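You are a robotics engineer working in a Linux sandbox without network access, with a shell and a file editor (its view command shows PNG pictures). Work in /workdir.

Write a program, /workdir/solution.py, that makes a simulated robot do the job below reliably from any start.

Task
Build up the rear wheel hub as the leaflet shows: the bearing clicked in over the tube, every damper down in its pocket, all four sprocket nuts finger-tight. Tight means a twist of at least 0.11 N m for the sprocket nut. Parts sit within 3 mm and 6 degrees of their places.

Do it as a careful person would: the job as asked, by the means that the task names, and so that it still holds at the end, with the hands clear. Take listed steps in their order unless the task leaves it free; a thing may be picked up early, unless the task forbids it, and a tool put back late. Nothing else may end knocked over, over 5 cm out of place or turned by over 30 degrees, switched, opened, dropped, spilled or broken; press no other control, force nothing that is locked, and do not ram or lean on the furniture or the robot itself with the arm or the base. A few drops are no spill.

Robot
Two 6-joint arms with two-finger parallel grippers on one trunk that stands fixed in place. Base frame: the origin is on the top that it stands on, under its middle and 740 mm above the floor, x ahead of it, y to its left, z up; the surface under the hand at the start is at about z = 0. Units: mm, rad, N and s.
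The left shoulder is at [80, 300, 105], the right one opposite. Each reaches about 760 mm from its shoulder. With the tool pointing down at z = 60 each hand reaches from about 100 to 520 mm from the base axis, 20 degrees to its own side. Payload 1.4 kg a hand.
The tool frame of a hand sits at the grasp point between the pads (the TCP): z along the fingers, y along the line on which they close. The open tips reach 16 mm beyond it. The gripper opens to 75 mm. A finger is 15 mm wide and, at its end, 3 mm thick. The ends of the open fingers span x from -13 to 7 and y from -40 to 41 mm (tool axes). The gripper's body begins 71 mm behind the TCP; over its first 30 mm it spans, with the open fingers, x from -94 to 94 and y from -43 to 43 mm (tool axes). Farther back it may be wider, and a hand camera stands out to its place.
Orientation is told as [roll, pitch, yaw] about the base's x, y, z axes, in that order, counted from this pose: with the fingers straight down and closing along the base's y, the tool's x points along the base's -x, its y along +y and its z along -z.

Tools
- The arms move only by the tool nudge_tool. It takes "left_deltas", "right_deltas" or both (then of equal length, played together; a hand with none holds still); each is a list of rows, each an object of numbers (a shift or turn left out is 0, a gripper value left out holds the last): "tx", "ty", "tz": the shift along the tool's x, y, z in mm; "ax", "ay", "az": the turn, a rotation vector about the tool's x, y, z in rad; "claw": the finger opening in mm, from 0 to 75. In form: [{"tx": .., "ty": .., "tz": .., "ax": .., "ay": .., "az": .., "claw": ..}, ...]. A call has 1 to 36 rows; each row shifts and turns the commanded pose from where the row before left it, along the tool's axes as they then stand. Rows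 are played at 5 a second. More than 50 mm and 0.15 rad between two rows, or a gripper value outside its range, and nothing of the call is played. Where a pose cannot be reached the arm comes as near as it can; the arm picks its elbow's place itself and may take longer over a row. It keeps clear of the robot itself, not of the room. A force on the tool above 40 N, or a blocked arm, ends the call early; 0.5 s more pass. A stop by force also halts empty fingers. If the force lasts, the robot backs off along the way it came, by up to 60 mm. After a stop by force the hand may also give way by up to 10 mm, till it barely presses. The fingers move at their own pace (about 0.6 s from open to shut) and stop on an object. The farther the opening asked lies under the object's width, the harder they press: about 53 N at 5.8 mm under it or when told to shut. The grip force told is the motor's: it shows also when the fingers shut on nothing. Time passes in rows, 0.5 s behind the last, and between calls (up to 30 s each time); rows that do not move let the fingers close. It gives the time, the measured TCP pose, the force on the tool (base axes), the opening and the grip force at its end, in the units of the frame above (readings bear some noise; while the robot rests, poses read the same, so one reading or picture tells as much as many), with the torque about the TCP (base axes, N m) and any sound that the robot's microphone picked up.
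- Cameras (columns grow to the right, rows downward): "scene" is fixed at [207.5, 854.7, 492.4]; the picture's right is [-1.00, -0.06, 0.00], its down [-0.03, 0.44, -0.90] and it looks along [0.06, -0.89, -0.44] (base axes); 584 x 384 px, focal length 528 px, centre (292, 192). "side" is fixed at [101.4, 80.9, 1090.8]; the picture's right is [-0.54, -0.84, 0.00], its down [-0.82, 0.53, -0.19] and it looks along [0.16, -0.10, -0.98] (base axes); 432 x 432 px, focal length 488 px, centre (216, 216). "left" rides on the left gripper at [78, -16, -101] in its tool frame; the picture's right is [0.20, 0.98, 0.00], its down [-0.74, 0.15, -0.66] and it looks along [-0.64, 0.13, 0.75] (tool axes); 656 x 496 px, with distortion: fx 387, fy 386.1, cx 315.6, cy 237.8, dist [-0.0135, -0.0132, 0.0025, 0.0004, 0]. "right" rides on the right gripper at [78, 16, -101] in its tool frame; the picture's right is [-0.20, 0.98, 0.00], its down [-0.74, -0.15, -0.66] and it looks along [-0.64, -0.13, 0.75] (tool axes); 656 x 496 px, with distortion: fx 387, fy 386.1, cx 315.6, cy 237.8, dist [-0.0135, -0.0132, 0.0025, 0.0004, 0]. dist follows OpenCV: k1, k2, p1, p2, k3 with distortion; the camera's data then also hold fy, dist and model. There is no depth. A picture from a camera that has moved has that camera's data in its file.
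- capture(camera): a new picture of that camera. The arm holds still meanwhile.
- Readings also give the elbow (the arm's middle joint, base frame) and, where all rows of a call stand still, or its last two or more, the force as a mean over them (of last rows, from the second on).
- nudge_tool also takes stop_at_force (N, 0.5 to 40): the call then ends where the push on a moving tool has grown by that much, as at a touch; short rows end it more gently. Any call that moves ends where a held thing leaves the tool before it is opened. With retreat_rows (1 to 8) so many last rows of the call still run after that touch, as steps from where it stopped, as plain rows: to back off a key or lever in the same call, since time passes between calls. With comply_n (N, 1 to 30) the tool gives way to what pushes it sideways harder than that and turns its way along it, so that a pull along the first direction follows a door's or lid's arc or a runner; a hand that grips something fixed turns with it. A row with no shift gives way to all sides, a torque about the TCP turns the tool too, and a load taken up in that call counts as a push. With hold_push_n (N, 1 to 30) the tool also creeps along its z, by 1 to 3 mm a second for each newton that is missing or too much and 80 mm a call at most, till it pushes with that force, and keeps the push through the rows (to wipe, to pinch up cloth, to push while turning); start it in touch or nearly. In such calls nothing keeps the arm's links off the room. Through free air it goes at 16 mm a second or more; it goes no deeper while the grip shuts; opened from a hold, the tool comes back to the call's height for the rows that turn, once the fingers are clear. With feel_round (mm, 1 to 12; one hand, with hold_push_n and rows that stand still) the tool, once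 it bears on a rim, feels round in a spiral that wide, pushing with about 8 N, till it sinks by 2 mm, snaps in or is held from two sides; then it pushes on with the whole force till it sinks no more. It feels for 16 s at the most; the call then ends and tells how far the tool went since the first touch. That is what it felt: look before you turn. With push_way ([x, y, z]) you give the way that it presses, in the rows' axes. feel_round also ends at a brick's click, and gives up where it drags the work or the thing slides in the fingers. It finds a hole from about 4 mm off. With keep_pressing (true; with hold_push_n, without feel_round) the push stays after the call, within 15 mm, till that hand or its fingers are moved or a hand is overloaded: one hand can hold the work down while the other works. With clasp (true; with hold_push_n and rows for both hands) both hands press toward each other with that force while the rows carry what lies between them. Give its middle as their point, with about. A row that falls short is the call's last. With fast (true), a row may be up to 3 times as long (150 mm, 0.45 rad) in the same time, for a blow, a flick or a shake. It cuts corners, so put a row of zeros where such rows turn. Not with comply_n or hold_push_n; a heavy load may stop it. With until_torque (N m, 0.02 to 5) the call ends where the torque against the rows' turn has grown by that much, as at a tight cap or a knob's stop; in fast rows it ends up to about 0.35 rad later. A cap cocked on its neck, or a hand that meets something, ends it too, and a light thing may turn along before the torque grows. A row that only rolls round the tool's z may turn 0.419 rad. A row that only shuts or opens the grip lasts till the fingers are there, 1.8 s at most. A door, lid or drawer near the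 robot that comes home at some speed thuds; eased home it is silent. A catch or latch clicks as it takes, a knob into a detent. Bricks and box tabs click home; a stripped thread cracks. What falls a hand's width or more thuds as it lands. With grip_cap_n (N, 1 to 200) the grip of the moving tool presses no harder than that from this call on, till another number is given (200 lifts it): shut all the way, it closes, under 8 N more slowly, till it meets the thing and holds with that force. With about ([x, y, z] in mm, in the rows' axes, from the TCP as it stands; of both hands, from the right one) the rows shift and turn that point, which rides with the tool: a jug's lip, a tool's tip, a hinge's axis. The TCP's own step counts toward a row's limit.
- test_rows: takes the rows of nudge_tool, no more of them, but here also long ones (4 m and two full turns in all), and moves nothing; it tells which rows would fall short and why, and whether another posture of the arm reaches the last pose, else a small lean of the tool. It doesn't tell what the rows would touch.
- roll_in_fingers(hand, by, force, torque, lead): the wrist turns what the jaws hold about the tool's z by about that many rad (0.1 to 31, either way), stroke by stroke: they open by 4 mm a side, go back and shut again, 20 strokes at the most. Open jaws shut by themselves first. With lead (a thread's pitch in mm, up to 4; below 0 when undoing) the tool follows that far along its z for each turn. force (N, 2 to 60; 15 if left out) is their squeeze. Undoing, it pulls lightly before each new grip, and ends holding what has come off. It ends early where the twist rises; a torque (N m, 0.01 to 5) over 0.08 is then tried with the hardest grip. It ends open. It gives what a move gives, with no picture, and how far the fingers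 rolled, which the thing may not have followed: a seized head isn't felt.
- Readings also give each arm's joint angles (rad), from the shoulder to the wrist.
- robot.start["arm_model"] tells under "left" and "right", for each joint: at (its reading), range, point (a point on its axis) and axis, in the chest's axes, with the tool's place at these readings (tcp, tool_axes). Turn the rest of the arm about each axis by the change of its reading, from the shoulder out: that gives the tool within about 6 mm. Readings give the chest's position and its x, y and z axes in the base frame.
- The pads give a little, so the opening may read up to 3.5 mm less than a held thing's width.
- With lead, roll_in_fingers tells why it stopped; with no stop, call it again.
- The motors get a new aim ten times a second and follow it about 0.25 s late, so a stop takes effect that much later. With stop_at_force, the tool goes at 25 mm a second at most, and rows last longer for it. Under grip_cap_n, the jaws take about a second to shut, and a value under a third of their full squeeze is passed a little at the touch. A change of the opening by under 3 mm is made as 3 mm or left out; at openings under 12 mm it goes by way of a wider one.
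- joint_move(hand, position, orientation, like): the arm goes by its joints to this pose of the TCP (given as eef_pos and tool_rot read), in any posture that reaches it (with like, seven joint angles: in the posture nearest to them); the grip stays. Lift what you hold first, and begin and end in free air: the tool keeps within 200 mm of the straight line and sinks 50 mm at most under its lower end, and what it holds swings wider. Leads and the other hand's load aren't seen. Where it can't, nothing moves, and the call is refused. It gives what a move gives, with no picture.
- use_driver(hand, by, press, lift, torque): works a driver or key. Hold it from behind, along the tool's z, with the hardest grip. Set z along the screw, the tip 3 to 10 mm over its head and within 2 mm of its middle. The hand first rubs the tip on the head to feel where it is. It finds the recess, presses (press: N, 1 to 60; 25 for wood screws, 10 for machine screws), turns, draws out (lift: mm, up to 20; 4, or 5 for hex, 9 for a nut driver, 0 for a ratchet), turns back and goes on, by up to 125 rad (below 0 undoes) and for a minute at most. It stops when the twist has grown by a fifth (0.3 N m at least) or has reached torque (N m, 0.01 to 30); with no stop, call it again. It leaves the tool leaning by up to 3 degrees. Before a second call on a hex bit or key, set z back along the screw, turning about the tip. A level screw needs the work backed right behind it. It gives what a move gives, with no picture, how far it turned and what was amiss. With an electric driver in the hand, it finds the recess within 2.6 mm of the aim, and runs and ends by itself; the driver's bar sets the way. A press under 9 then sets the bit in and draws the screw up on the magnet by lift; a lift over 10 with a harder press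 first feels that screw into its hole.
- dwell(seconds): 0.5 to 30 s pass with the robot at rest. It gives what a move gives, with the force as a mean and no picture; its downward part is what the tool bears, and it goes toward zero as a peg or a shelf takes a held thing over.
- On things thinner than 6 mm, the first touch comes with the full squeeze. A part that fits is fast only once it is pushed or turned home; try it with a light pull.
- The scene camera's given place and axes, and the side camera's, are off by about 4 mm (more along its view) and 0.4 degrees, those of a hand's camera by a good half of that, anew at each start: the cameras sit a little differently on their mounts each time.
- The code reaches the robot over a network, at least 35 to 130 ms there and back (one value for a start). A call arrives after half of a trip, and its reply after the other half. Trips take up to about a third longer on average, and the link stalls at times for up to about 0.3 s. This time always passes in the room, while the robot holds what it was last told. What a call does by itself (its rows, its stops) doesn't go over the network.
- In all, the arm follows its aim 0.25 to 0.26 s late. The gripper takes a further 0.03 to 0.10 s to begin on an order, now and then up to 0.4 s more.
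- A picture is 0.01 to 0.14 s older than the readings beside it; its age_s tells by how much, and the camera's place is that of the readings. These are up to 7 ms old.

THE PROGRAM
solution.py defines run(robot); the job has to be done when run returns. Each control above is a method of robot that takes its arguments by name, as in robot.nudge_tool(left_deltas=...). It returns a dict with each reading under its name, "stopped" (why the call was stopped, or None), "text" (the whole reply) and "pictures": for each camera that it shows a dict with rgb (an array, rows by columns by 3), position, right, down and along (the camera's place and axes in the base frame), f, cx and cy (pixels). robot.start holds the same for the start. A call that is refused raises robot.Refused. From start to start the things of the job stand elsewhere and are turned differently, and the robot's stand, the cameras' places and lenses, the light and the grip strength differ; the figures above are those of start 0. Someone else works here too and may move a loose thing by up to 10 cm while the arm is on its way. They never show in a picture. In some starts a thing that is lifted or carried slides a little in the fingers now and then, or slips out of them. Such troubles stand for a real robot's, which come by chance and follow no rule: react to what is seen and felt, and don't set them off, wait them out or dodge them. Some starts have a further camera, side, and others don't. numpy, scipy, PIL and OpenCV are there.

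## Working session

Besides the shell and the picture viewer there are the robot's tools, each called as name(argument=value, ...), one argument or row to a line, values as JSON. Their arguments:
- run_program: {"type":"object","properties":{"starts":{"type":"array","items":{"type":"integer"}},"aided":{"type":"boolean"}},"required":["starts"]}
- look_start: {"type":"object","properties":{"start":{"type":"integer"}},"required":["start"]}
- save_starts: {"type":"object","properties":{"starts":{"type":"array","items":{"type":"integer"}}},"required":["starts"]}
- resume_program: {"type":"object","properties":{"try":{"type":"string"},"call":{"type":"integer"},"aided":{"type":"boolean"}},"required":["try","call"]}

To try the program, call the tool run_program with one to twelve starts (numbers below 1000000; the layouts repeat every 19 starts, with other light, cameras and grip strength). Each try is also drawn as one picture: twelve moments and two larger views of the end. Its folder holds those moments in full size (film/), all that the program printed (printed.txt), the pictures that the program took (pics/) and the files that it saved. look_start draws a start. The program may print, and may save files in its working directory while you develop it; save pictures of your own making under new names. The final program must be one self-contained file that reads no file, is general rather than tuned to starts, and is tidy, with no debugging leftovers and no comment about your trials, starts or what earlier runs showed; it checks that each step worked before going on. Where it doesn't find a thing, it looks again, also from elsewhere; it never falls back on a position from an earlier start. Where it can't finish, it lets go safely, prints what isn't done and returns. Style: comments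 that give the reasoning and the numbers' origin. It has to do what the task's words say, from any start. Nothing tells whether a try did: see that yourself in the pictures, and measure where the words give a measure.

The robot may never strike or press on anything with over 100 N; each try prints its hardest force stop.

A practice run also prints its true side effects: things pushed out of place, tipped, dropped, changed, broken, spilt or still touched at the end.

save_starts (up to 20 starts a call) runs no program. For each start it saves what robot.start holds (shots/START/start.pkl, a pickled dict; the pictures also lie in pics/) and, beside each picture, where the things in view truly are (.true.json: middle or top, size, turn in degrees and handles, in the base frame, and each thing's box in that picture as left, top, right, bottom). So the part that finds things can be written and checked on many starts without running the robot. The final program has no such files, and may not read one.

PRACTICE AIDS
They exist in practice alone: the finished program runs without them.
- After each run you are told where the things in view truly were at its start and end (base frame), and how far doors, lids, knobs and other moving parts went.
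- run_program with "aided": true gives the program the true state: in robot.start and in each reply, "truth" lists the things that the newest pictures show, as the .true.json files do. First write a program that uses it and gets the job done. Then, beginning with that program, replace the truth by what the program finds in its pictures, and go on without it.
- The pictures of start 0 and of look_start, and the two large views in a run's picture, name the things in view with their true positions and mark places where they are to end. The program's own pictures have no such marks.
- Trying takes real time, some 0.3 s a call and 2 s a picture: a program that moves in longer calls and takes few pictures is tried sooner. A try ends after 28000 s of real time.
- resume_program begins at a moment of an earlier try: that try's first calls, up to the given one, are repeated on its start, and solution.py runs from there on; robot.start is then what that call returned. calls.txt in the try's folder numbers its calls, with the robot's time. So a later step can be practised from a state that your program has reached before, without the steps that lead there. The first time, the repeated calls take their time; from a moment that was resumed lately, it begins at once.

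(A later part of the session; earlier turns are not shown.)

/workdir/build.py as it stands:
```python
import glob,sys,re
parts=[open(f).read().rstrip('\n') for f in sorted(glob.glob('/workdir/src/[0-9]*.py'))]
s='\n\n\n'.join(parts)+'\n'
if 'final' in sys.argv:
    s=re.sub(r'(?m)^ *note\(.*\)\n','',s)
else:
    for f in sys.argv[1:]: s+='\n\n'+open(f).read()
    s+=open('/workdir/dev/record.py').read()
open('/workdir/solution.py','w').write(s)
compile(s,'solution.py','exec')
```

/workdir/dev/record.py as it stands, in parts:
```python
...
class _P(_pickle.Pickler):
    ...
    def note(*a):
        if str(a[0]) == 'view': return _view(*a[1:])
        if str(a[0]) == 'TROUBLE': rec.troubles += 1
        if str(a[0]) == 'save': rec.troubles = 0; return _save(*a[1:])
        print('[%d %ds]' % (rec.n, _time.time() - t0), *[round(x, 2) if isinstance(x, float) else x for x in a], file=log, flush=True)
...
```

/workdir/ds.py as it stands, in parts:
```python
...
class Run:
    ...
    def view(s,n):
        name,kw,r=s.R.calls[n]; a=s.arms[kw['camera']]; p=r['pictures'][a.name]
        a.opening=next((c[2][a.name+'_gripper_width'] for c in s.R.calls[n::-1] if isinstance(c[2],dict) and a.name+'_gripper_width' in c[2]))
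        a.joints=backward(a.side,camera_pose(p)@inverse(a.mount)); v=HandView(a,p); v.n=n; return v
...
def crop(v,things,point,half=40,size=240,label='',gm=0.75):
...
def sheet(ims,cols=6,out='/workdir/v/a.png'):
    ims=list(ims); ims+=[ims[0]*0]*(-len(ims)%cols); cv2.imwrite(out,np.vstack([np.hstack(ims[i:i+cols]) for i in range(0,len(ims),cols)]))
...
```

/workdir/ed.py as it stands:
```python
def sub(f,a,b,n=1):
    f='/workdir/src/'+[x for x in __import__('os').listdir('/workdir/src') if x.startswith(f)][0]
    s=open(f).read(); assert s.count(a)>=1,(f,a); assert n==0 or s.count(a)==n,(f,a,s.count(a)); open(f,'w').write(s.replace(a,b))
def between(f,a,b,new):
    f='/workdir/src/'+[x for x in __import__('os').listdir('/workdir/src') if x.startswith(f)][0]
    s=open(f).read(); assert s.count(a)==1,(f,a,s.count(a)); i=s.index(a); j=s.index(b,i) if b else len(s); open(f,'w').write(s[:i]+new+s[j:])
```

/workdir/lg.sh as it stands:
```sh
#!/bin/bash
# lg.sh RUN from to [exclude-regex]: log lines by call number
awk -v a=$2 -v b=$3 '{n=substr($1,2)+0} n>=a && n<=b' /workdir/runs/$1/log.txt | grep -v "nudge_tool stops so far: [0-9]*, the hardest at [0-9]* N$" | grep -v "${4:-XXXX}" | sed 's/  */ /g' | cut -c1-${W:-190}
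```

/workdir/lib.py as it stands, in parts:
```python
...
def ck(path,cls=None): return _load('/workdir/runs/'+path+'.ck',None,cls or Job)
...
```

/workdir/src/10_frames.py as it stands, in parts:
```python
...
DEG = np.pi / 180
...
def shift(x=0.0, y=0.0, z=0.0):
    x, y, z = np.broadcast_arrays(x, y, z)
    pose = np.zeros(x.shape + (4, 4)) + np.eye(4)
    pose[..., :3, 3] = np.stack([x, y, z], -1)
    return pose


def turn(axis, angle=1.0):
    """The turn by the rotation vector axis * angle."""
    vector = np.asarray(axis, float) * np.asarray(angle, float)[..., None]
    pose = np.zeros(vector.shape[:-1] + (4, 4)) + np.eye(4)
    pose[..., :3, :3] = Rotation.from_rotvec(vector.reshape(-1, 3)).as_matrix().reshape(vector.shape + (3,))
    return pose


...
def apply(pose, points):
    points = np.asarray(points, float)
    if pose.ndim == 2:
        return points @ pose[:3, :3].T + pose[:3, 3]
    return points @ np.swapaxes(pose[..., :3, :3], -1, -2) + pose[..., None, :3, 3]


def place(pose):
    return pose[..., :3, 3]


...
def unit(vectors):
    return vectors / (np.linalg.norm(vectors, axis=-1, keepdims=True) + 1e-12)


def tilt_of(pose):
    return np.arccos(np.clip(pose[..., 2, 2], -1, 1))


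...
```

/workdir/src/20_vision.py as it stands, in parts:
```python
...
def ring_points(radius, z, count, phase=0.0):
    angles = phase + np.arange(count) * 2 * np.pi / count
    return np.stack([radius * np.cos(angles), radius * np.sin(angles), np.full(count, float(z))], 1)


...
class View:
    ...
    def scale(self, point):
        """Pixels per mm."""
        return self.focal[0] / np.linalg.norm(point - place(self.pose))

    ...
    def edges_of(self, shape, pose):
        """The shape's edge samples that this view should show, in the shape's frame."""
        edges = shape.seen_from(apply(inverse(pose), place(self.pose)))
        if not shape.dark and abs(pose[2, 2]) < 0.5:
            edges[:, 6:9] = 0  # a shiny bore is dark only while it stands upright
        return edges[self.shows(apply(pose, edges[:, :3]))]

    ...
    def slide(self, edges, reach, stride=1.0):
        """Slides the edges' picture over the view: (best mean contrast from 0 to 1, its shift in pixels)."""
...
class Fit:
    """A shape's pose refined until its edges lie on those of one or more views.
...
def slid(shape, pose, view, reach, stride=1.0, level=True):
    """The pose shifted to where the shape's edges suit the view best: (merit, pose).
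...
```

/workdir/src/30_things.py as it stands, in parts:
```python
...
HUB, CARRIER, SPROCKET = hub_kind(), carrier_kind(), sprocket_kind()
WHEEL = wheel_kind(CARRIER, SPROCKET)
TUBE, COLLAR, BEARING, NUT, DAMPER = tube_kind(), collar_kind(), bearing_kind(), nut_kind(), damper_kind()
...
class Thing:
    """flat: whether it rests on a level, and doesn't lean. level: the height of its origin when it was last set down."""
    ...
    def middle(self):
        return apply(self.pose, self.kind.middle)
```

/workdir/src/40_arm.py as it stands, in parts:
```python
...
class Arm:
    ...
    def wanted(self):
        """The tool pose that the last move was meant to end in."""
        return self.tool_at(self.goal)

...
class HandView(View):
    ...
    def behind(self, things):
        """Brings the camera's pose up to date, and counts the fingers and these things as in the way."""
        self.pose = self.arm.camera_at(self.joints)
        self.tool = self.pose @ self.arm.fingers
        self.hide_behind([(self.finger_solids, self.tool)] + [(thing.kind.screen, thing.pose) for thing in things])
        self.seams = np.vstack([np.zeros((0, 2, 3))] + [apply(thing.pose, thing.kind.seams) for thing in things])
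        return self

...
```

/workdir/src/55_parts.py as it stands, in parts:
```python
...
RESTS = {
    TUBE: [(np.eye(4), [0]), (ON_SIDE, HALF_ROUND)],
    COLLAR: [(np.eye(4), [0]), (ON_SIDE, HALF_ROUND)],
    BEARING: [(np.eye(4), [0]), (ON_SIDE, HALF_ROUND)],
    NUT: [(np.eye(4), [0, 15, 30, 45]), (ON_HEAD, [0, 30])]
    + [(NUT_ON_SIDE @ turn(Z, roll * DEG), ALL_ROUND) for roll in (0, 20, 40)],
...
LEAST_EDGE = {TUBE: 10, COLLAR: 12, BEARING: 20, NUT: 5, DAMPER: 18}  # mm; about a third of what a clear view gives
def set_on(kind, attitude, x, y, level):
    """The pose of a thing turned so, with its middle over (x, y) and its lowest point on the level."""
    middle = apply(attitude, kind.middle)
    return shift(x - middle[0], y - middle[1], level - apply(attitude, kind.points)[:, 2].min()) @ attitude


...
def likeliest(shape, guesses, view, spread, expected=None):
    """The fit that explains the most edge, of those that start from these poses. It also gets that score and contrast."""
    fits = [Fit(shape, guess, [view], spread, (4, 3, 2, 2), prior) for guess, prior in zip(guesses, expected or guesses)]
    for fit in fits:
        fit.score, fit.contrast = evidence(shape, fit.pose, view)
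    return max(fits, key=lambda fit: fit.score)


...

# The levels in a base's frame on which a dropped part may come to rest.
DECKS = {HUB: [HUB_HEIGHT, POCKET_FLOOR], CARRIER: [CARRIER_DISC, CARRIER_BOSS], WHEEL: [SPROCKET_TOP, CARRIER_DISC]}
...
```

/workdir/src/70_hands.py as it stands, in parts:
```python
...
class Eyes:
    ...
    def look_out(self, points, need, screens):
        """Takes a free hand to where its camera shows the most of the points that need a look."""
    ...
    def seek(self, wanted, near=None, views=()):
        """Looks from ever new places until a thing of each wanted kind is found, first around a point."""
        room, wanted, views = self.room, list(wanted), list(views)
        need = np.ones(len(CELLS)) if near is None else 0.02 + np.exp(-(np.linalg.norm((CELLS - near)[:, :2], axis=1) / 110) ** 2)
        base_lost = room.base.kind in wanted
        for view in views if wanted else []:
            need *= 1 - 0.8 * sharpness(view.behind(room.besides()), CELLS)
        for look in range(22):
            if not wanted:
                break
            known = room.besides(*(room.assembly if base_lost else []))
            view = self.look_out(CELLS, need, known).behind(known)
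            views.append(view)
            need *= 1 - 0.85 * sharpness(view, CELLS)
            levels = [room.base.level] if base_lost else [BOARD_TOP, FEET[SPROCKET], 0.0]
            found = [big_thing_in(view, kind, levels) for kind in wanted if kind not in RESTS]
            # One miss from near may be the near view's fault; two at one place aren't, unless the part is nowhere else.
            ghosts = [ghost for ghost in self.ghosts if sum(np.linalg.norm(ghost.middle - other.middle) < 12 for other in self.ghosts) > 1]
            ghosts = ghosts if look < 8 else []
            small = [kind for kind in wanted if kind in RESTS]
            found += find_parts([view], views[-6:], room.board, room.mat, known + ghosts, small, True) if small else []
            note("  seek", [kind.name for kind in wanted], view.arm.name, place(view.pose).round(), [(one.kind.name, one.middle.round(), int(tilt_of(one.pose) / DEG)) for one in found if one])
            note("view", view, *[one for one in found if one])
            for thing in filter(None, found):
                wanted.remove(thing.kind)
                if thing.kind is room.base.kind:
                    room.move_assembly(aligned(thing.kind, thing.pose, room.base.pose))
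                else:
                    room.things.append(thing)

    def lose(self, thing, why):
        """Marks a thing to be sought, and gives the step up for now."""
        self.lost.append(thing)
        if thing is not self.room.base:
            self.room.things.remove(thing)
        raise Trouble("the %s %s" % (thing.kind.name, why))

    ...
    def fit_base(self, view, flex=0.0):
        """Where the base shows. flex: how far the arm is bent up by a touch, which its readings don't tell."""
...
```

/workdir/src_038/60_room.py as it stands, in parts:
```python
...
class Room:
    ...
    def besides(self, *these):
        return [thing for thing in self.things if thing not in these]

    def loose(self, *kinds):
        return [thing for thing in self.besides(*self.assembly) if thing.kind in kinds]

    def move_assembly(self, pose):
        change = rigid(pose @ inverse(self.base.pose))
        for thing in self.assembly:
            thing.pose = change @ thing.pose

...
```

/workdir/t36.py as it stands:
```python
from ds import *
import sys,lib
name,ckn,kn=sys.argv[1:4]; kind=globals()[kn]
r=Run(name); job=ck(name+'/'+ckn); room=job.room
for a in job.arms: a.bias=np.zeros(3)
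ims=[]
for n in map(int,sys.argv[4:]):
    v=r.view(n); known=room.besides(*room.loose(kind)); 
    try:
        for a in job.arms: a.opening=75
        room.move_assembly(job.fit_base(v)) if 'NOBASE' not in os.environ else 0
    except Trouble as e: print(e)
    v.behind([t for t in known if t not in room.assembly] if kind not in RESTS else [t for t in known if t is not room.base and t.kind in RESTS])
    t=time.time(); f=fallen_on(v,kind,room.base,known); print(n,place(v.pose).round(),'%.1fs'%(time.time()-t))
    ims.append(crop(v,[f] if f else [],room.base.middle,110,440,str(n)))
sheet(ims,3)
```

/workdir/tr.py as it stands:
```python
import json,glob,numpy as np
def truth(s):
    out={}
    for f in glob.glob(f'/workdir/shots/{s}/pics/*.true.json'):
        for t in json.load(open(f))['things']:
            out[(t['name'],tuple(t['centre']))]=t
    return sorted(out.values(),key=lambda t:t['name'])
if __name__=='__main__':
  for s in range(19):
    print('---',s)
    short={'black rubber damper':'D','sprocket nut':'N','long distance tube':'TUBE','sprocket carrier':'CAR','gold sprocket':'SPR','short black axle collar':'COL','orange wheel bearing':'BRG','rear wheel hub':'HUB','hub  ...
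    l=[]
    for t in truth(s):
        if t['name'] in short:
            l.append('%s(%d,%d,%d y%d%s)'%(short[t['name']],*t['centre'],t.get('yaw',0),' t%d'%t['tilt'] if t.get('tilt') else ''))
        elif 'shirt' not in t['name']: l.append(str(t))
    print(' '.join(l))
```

```bash
cd /workdir && python3 - <<'E'
from ed import *
between('55','# The levels in a base\'s frame on which',None,'''# ---------------------------------------------------------------- parts that have dropped on the assembly

DECKS = {HUB: 62.0, CARRIER: 30.0, WHEEL: 27.0}  # about how high on each base a dropped part comes to rest


def attitudes_of(kind):
    """How a part may rest on the assembly: (turn from upright, whether it is aslant)."""
    rests = RESTS.get(kind, [(np.eye(4), np.arange(0, 90, 9))])
    slants = {NUT: [], COLLAR: [], TUBE: [], BEARING: [20, 40], DAMPER: [18]}.get(kind, [7, 14, 22])
    yield from ((turn(Z, yaw * DEG) @ rest, False) for rest, yaws in rests for yaw in yaws)
    for slant in slants:
        for axis in ring_points(1, 0, min(slant // 2 + 3, 6 if kind in RESTS else 12)):
            yield from ((turn(axis, slant * DEG) @ turn(Z, yaw * DEG), True) for yaw in rests[0][1])


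def fallen_on(view, kind, base, known):
    """A part that has dropped on the assembly, or None. The ground is too busy there for odd spots, so all places are tried."""
    steps, coarse, slides = np.arange(-60, 61, 30 if kind.radius < 25 else 40), view.coarse(Thing(kind, base.pose)), []
    spots = apply(base.pose, [[x, y, DECKS[base.kind]] for x in steps for y in steps if np.hypot(x, y) < 75])
    for attitude, aslant in attitudes_of(kind):
        for x, y, z in spots:
            pose = set_on(kind, attitude, x, y, z)
            # Aslant, its low side hangs over an edge.
            pose = shift(z=aslant * 0.5 * (z + kind.height / 2 - apply(pose, kind.middle)[2])) @ pose
            merit, pose = slid(kind.shape, pose, coarse, 0.6 * (steps[1] - steps[0]) * coarse.scale(place(pose)), 1.5)
            if not any(np.linalg.norm(apply(pose, kind.middle) - thing.middle) < 12 for thing in known if thing.kind in RESTS):
                slides.append(((merit - 0.25) * len(coarse.edges_of(kind.shape, pose)), pose))
    poses = [Fit(kind.shape, pose, [coarse], [0.1, 0.1, 0.2, 10, 10, 6], (6, 4, 3, 2)).pose
             for _, pose in sorted(slides, key=lambda slide: -slide[0])[:40]]
    best = likeliest(kind.shape, poses, view, [0.1, 0.1, 0.2, 10, 10, 3])
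    part = Thing(kind, best.pose, False)
    note("   fallen", kind.name, part.middle.round(), int(tilt_of(best.pose) / DEG), round(best.score / view.scale(part.middle)), round(best.contrast, 2), round(best.share, 2))
    return part if best.contrast > 0.6 and best.share > 0.55 and best.score > LEAST_EDGE.get(kind, 50) * view.scale(part.middle) else None
''')
E
NOBASE=1 python3 t36.py 038_start82 left6 SPROCKET 286 292 297 300 321 315; cp v/a.png v/b.png; python3 t36.py 038_start94 left2 NUT 689 694 699
```

```text
   fallen sprocket [298.  71. 102.] 16 44 0.61 0.43
286 [137. 162. 236.] 5.9s
   fallen sprocket [349.  56. 116.] 21 5 0.42 0.22
292 [382. 204. 234.] 5.6s
   fallen sprocket [255.  48. 108.] 23 37 0.54 0.39
297 [124.  39. 215.] 4.7s
   fallen sprocket [263.  19. 116.] 22 23 0.5 0.28
300 [ 253. -123.  238.] 5.8s
   fallen sprocket [292.   9. 116.] 23 36 0.56 0.33
321 [358.  67. 288.] 7.9s
   fallen sprocket [323.  63. 109.] 21 51 0.7 0.37
315 [187. 202. 224.] 6.9s
  base wheel 0.0 0 [-0.02  0.03 -0.    0.    0.    1.23]
view <lib.HandView object at 0x7f325d0e4050> <lib.Thing object at 0x7f325fc2da70>
   fallen nut [382. 109. 105.] 95 15 0.55 0.34
689 [364. 224. 237.] 1.7s
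  base wheel 0.97 38 [ 0.01 -0.   -0.06  1.26 -1.69 -0.23]
view <lib.HandView object at 0x7f325feab360> <lib.Thing object at 0x7f3278c65310>
   fallen nut [363.  56. 105.] 107 9 0.53 0.35
694 [ 437. -117.  232.] 2.2s
  base wheel 0.86 131 [-0.13 -0.    0.4   1.77 -1.25  1.07]
view <lib.HandView object at 0x7f325feab490> <lib.Thing object at 0x7f325d0d29d0>
   fallen nut [318.  75. 110.] 101 20 0.64 0.47
699 [194. 245. 202.] 2.9s
```

View /workdir/v/a.png

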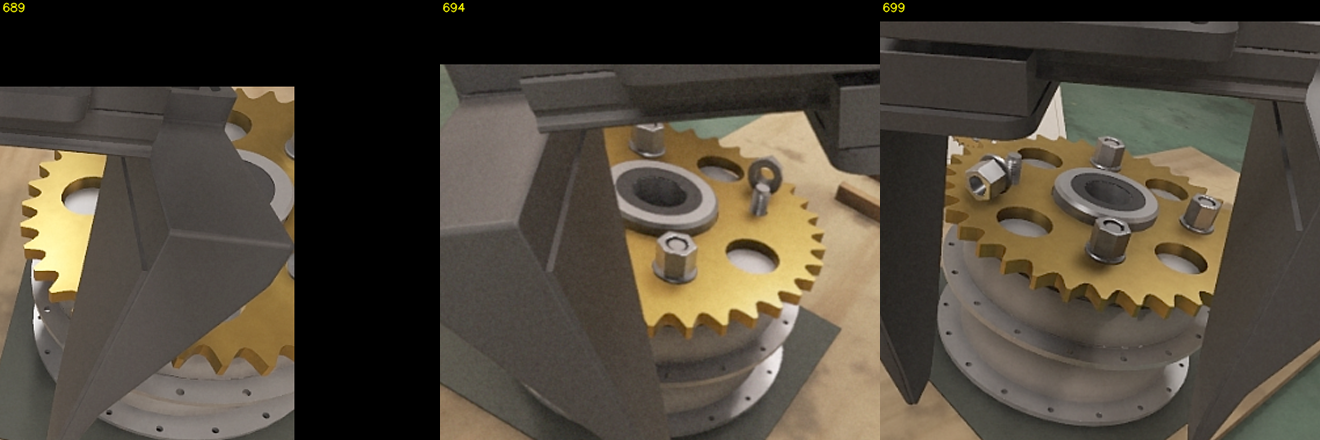

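View /workdir/v/b.png

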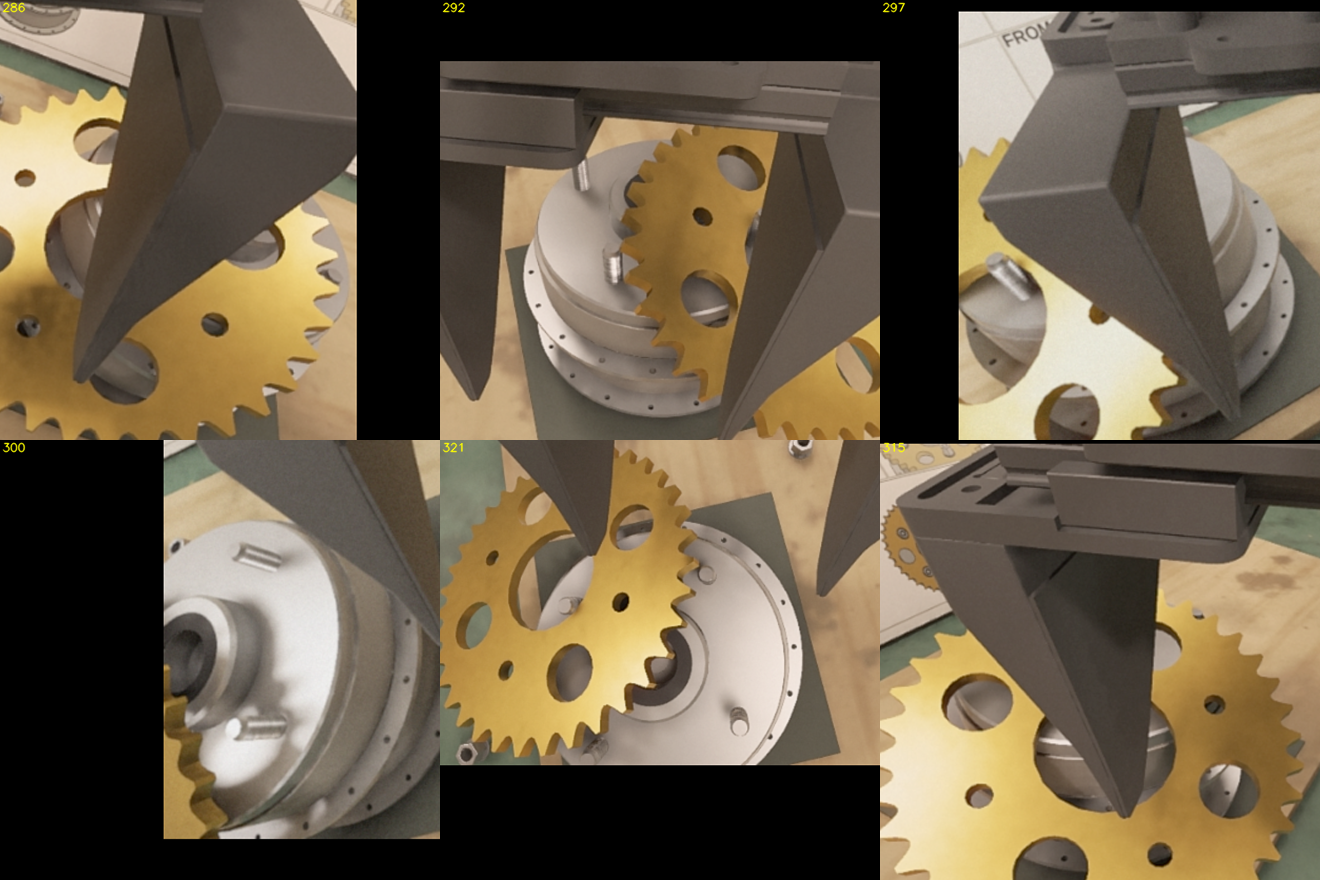

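```bash
cd /workdir && python3 - <<'E'
from ed import *
between('55','def fallen_on(view',None,'''def fallen_on(view, kind, base, known):
    """A part that has dropped on the assembly, or None. The ground is too busy there for odd spots, so all places are tried."""
    steps, half, slides = np.arange(-60, 61, 30 if kind.radius < 25 else 40), view.coarse(Thing(kind, base.pose)), []
    coarse = half.coarse(Thing(kind, base.pose))
    spots = apply(base.pose, [[x, y, DECKS[base.kind]] for x in steps for y in steps if np.hypot(x, y) < 75])
    for attitude, aslant in attitudes_of(kind):
        for x, y, z in spots:
            pose = set_on(kind, attitude, x, y, z)
            # Aslant, its low side hangs over an edge.
            pose = shift(z=aslant * (z + 0.3 * kind.height - apply(pose, kind.middle)[2])) @ pose
            merit, pose = slid(kind.shape, pose, coarse, 0.6 * (steps[1] - steps[0]) * coarse.scale(place(pose)), 1.0)
            if not any(np.linalg.norm(apply(pose, kind.middle) - thing.middle) < 12 for thing in known if thing.kind in RESTS):
                slides.append(((merit - 0.25) * len(coarse.edges_of(kind.shape, pose)), pose))
    poses = [pose for _, pose in sorted(slides, key=lambda slide: -slide[0])[:40]]
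    for rough in (coarse, half):
        poses = [Fit(kind.shape, pose, [rough], [0.1, 0.1, 0.2, 10, 10, 6], (4, 3, 2, 2)).pose for pose in poses]
    best = likeliest(kind.shape, poses, view, [0.1, 0.1, 0.2, 10, 10, 3])
    part = Thing(kind, best.pose, False)
    note("   fallen", kind.name, part.middle.round(), int(tilt_of(best.pose) / DEG), round(best.score / view.scale(part.middle)), round(best.contrast, 2), round(best.share, 2))
    note("view", view, part)
    return part if best.contrast > 0.6 and best.share > 0.55 and best.score > LEAST_EDGE.get(kind, 50) * view.scale(part.middle) else None
''')
E
cat > t36.py <<'E'
from ds import *
import sys,lib
name,ckn,kn=sys.argv[1:4]; kind=globals()[kn]
r=Run(name); job=ck(name+'/'+ckn); room=job.room
ims=[]; last=[]
def nt(*a):
    if str(a[0])=='view': last[:]=a[2:]
    else: print(*a)
lib.note=nt
for n in map(int,sys.argv[4:]):
    v=r.view(n); known=room.besides(*room.loose(kind)); 
    try:
        for a in job.arms: a.opening=75
        room.move_assembly(job.fit_base(v)) if 'NOBASE' not in os.environ else 0
    except Trouble as e: print(e)
    v.behind([t for t in known if t not in room.assembly] if kind not in RESTS else [t for t in known if t is not room.base and t.kind in RESTS])
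    t=time.time(); f=fallen_on(v,kind,room.base,known); print(n,place(v.pose).round(),'%.1fs'%(time.time()-t))
    ims.append(crop(v,last,last[0].middle,110 if kind.radius>25 else 30,440,str(n)+(' ok' if f else '')))
sheet(ims,3)
E
NOBASE=1 python3 t36.py 038_start82 left6 SPROCKET 286 292 297 321 315; cp v/a.png v/b.png; python3 t36.py 038_start94 left2 NUT 694 699
```

```text
   fallen sprocket [278.  98.  92.] 23 164 0.92 0.94
286 [137. 162. 236.] 7.2s
   fallen sprocket [271.  93. 103.] 20 31 0.59 0.41
292 [382. 204. 234.] 5.8s
   fallen sprocket [257.  46.  94.] 17 17 0.46 0.31
297 [124.  39. 215.] 5.2s
   fallen sprocket [278.  98.  91.] 23 204 0.88 0.94
321 [358.  67. 288.] 7.0s
   fallen sprocket [273. 111. 105.] 21 31 0.49 0.26
315 [187. 202. 224.] 7.0s
  base wheel 0.97 38 [ 0.01 -0.   -0.06  1.26 -1.69 -0.23]
   fallen nut [399.  20.  99.] 101 13 0.6 0.57
694 [ 437. -117.  232.] 2.9s
  base wheel 0.86 131 [-0.13 -0.    0.4   1.77 -1.25  1.07]
   fallen nut [353. 105. 103.] 99 27 0.84 0.81
699 [194. 245. 202.] 3.6s
```

View /workdir/v/a.png

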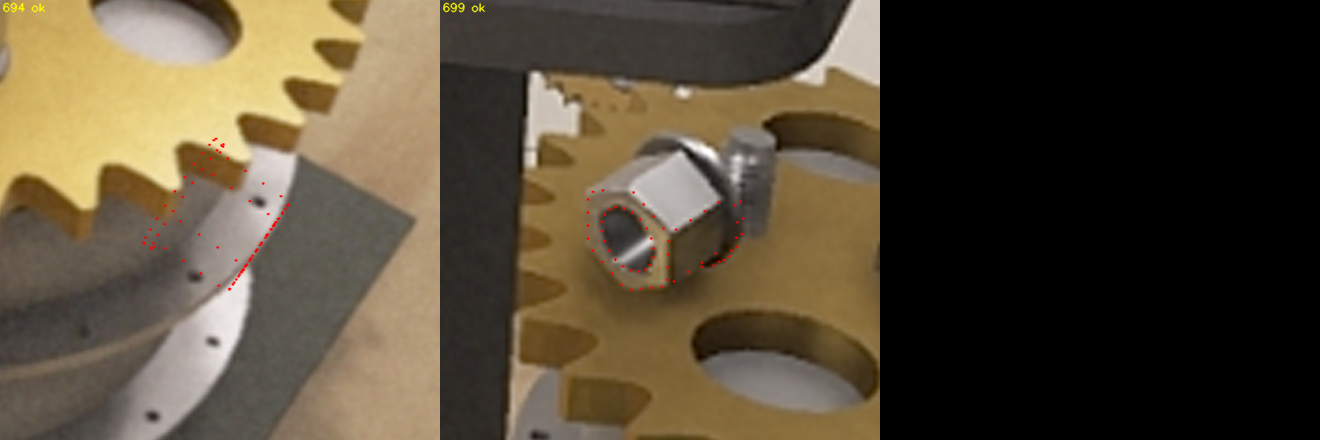

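```bash
cd /workdir && python3 - <<'E'
from ed import *
sub('55','''# ---------------------------------------------------------------- parts that have dropped on the assembly

DECKS = {HUB: 62.0, CARRIER: 30.0, WHEEL: 27.0}  # about how high on each base a dropped part comes to rest''',
'''# ---------------------------------------------------------------- parts that have dropped on a big thing

DECKS = {HUB: 62.0, CARRIER: 28.0, SPROCKET: 6.0, WHEEL: 28.0}  # about how high on each a dropped part comes to rest''')
sub('55','"""How a part may rest on the assembly: (turn','"""How a part may rest on a big thing: (turn')
between('55','def fallen_on(view',None,'''def fallen_on(view, kind, stand, known):
    """A part that has dropped on the stand, or None. The ground is too busy there for odd spots, so all places are tried."""
    steps, half, slides = np.arange(-60, 61, 30 if kind.radius < 25 else 40), view.coarse(Thing(kind, stand.pose)), []
    coarse, eye = half.coarse(Thing(kind, stand.pose)), place(view.pose)
    twins = np.reshape([thing.middle - eye for thing in known if thing.kind is kind], (-1, 3))
    spots = apply(stand.pose, [[x, y, DECKS[stand.kind]] for x in steps for y in steps if np.hypot(x, y) < 75])
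    for attitude, aslant in attitudes_of(kind):
        for x, y, z in spots:
            pose = set_on(kind, attitude, x, y, z)
            # Aslant, its low side hangs over an edge.
            pose = shift(z=aslant * (z + 0.3 * kind.height - apply(pose, kind.middle)[2])) @ pose
            merit, pose = slid(kind.shape, pose, coarse, 0.6 * (steps[1] - steps[0]) * coarse.scale(place(pose)), 1.0)
            if (np.linalg.norm(np.cross(twins, unit(apply(pose, kind.middle) - eye)), axis=1) > 12).all():
                slides.append(((merit - 0.25) * len(coarse.edges_of(kind.shape, pose)), pose))
    poses = [pose for _, pose in sorted(slides, key=lambda slide: -slide[0])[:40]]
    for rough in (coarse, half):
        poses = [Fit(kind.shape, pose, [rough], [0.1, 0.1, 0.2, 10, 10, 6], (4, 3, 2, 2)).pose for pose in poses]
    best = likeliest(kind.shape, poses, view, [0.1, 0.1, 0.2, 10, 10, 3])
    part = Thing(kind, best.pose, False)
    note("   fallen", kind.name, part.middle.round(), int(tilt_of(best.pose) / DEG), round(best.score / view.scale(part.middle)), round(best.contrast, 2), round(best.share, 2))
    note("view", view, part)
    # False fits among teeth, holes and ribs reach 0.6 in both measures; true ones 0.8.
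    sure = best.contrast > 0.67 and best.share > 0.62 and best.score > LEAST_EDGE.get(kind, 50) * view.scale(part.middle)
    return part if sure else None
''')
sub('70','''            if not wanted:
                break
            known = room''','''            if wanted and near is not None and near[2] > 45 and not base_lost:
                self.seek_on_top(wanted, near, look)
            if not wanted:
                break
            known = room''')
sub('70','''    def lose(self, thing, why):''','''    def seek_on_top(self, wanted, near, look):
        """Looks on the big things for a part that fell from near: at once on one that lay below, and later on each in turn."""
        room = self.room
        stands = sorted([room.base] + room.loose(CARRIER, SPROCKET), key=lambda thing: np.linalg.norm((thing.middle - near)[:2]))
        below = np.linalg.norm((stands[0].middle - near)[:2]) < 100
        if look % 2 == 0 and (below or look > 2):
            stand = stands[0 if look < 6 else look // 2 % len(stands)]
            top = apply(stand.pose, ring_points(55, DECKS[stand.kind], 8))
            part = fallen_on(self.look_out(top, np.ones(len(top)), []), wanted[0], stand, room.things)
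            if part:
                room.things.append(part)
                wanted.pop(0)

    def lose(self, thing, why):''')
E
python3 build.py && python3 lint.py && NOBASE=1 python3 t36.py 038_start82 left6 SPROCKET 286 321; python3 t36.py 038_start94 left2 NUT 694 699; cat dev/e6.py
```

```text
unused self in crossed
unused grown in crossed
unused spacing in outline
unused edges in fourfold
unused phase in fourfold
unused count in seen_from
unused eye in hide_behind
unused self in sample
unused thick in finger_slice
unused opening in finger_solids
unused side in hand_points
unused z in genexpr
unused rings in bearing_kind
unused radius in level
unused marks in filled
unused arms in solve
unused colours in round_centres
unused lift in fit_big
unused view in big_thing_in
unused outward in guesses_at
unused spread in likeliest
unused ring in clear_views
unused outward in polished
unused darkness in odd_spots
unused crowded in odd_spots
unused rough in fallen_on
unused these in besides
unused kinds in loose
unused height in damper_grips
unused overlap in damper_grips
unused leans in damper_grips
unused point in fingertips_on
unused opening in fingertips_on
unused filled in seating
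unused upright in putting
unused turned in raising
unused grips in raising
unused levels in seek
unused reach in fitted
unused middle in see_seated
unused self in let_go
unused self in peck
unused self in turn_held
unused self in withdraw
unused s in persistent_id
unused s in persistent_load
unused globals ['NUT_ON_SIDE', '_io', '_load', '_os', '_sys']
unused methods ['persistent_id']
unread attrs []
unknown []
   fallen sprocket [278.  98.  92.] 23 164 0.92 0.94
286 [137. 162. 236.] 6.5s
   fallen sprocket [278.  98.  91.] 23 204 0.88 0.94
321 [358.  67. 288.] 6.4s
  base wheel 0.97 38 [ 0.01 -0.   -0.06  1.26 -1.69 -0.23]
   fallen nut [398.  21. 103.] 105 20 0.62 0.47
694 [ 437. -117.  232.] 2.4s
  base wheel 0.86 131 [-0.13 -0.    0.4   1.77 -1.25  1.07]
   fallen nut [319.  75. 110.] 102 23 0.67 0.46
699 [194. 245. 202.] 3.1s
class Done(Exception): pass
def _tilt(p):
    t=tilt_of(p.pose)/DEG
    return min(t,180-t) if p.kind in (TUBE,BEARING,COLLAR) else t
_Job=Job
class Job(_Job):
    def build(self):
        self.survey(ORDER); note("save",self,"survey")
        for kind in RESTS:
            try: self.mount(kind)
            except Done: note("save",self,kind.name)
            except Stuck as e: note("STUCK",e); self.give_up(); note("save",self,kind.name)
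    def choose(self,kind):
        room=self.room; loose=room.loose
        odd=[p for p in loose(kind) if _tilt(p)>8]
        if not odd:
            for p in loose(kind):
                if getattr(p,'moved',0):
                    p.moved=0; self.see_part(p,self.look_out(p.middle[None],np.ones(1),room.besides(p)))
                    if _tilt(p)>8: return self.choose(kind)
            raise Done
        room.loose=lambda *k: odd
        try: plan=super().choose(kind)
        finally: del room.loose
        plan.part.moved=1
        return plan
    def onward(self,plan,anew): return super().onward(plan,True)
```

```bash
cd /workdir && python3 - <<'E'
from ed import *
between('55','    steps, half, slides = np.arange(-60','    for rough in (coarse, half):','''    steps, half = np.arange(-60, 61, 30 if kind.radius < 25 else 40), view.coarse(Thing(kind, stand.pose))
    coarse, eye, poses = half.coarse(Thing(kind, stand.pose)), place(view.pose), []
    twins = np.reshape([thing.middle - eye for thing in known if thing.kind is kind], (-1, 3))
    for x, y, z in apply(stand.pose, [[x, y, DECKS[stand.kind]] for x in steps for y in steps if np.hypot(x, y) < 75]):
        slides = []
        for attitude, aslant in attitudes_of(kind):
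            pose = set_on(kind, attitude, x, y, z)
            # Aslant, its low side hangs over an edge.
            pose = shift(z=aslant * (z + 0.3 * kind.height - apply(pose, kind.middle)[2])) @ pose
            merit, pose = slid(kind.shape, pose, coarse, 0.6 * (steps[1] - steps[0]) * coarse.scale(place(pose)))
            if (np.linalg.norm(np.cross(twins, unit(apply(pose, kind.middle) - eye)), axis=1) > 12).all():
                slides.append(((merit - 0.25) * len(coarse.edges_of(kind.shape, pose)), pose))
        poses += [pose for _, pose in sorted(slides, key=lambda slide: -slide[0])[:4]]
''')
E
NOBASE=1 python3 t36.py 038_start82 left6 SPROCKET 286 321 315; python3 t36.py 038_start94 left2 NUT 694 699; W=160 ./lg.sh 038_start94 600 720 "seek" | head -30
```

```text
   fallen sprocket [278.  98.  92.] 23 164 0.92 0.94
286 [137. 162. 236.] 7.3s
   fallen sprocket [278.  98.  91.] 23 204 0.88 0.94
321 [358.  67. 288.] 6.3s
   fallen sprocket [279.  98.  92.] 23 209 0.92 0.93
315 [187. 202. 224.] 6.8s
  base wheel 0.97 38 [ 0.01 -0.   -0.06  1.26 -1.69 -0.23]
   fallen nut [398.  21. 103.] 105 20 0.62 0.47
694 [ 437. -117.  232.] 2.2s
  base wheel 0.86 131 [-0.13 -0.    0.4   1.77 -1.25  1.07]
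   fallen nut [355. 103. 102.] 98 27 0.84 0.75
699 [194. 245. 202.] 3.5s
[603 2438s] see nut (86, 0.87, True, array([-0.27, 0.3 , -1.42, -1.66, -5.55, 0.12]), 'z', 0.11909172042723222)
[610 2448s] took nut 15.1 [-0.06 0.02 -0.18 -0.63 0.34 -0.07]
[612 2452s] held nut 0.6 46 0.64 [ 1.12 0.06 -0.91 0.91 1.24 0.03] 15.3
[612 2452s] onward True 4.81 [-32. 32. 48.] 0
[615 2462s] wide 0.53 36 0.59 -> 0.65 56 0.69
[615 2462s] held nut 0.65 56 0.69 [ 1.8 0.06 9.5 -0.48 0.18 0.87] 15.3
[615 2462s] base wheel 0.82 93 [ 0.02 -0. 0.08 3.3 -3.52 0.39]
[617 2467s] held nut 0.62 60 0.71 [ 0.3 -0.73 1.59 -0.07 -0.06 -0.02] 15.3
[617 2467s] base wheel 0.81 95 [ 0.05 -0.07 -0.06 0.3 0.3 0.53]
[617 2467s] trim [ 1.77 1.12 -0.34]
[619 2475s] held nut 0.66 69 0.76 [ 0.17 -0.24 0.46 -0.01 -0.03 -0.02] 15.3
[619 2475s] base wheel 0.8 91 [ 0.24 -0.15 0.06 0.06 0.31 -0.66]
[619 2475s] stands [-0.25 -0.41 -0.66 1.07 1.09 -4.52] lag 2.91 [2.9, -2.3, 13.6]
[621 2497s] base wheel 0.79 129 [-0.02 0.18 -0.19 -1.49 -0.43 -0.61]
[621 2497s] turned [ 5.73 -0.2 -4.55] lag 4.62
[623 2503s] base wheel 0.79 127 [-0.06 0.05 -0.06 -0.59 -0.25 0.55]
[623 2503s] pulled [ 2.78 1.55 -0.98] lag -1.15
[625 2517s] held nut 0.72 71 0.77 [ 0.04 0.67 0.09 0.17 -0.26 -0.01] 15.3
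[625 2517s] base wheel 0.81 94 [ 0.26 -0.1 0.08 -0.55 0.36 -0.73]
[625 2517s] stands [-0.88 0.23 -0.8 0.73 -0.22 -4.68] lag 2.72 [2.5, -1.8, 13.6]
[627 2538s] base wheel 0.78 126 [ 0.04 0.22 -0.16 -1.21 -0.21 -0.31]
[627 2538s] turned [ 3.98 -0.55 -4.8 ] lag 4.92
[629 2545s] base wheel 0.78 124 [-0.09 0. -0.14 -0.8 -0.59 0.62]
[629 2545s] pulled [ 0.87 0.54 -0.78] lag -0.92
[631 2557s] held nut 0.7 73 0.78 [ 0.05 0.02 0.11 0.04 -0.1 -0.03] 15.1
[631 2557s] base wheel 0.81 96 [ 0.31 -0.12 0.02 -0.36 -0.13 -0.69]
[631 2557s] stands [-0.72 0.29 -0.85 -1.38 -0.45 -4.6 ] lag 2.85 [3.6, -2.4, 12.0]
[633 2578s] base wheel 0.78 126 [ 0.03 0.22 -0.18 -1.34 -0.11 -0.44]
[633 2578s] turned [ 3.62 0.25 -4.71] lag 4.73
[635 2585s] base wheel 0.81 127 [-0.04 0.02 -0.17 -0.97 -0.15 0.95]
```

```bash
cd /workdir && python3 build.py && python3 lint.py | grep -v "^unused [a-z]* in" ; rm -rf src_039; cp -r src src_039
```

```text
unused globals ['NUT_ON_SIDE', '_io', '_load', '_os', '_sys']
unused methods ['persistent_id']
unread attrs []
unknown []
```

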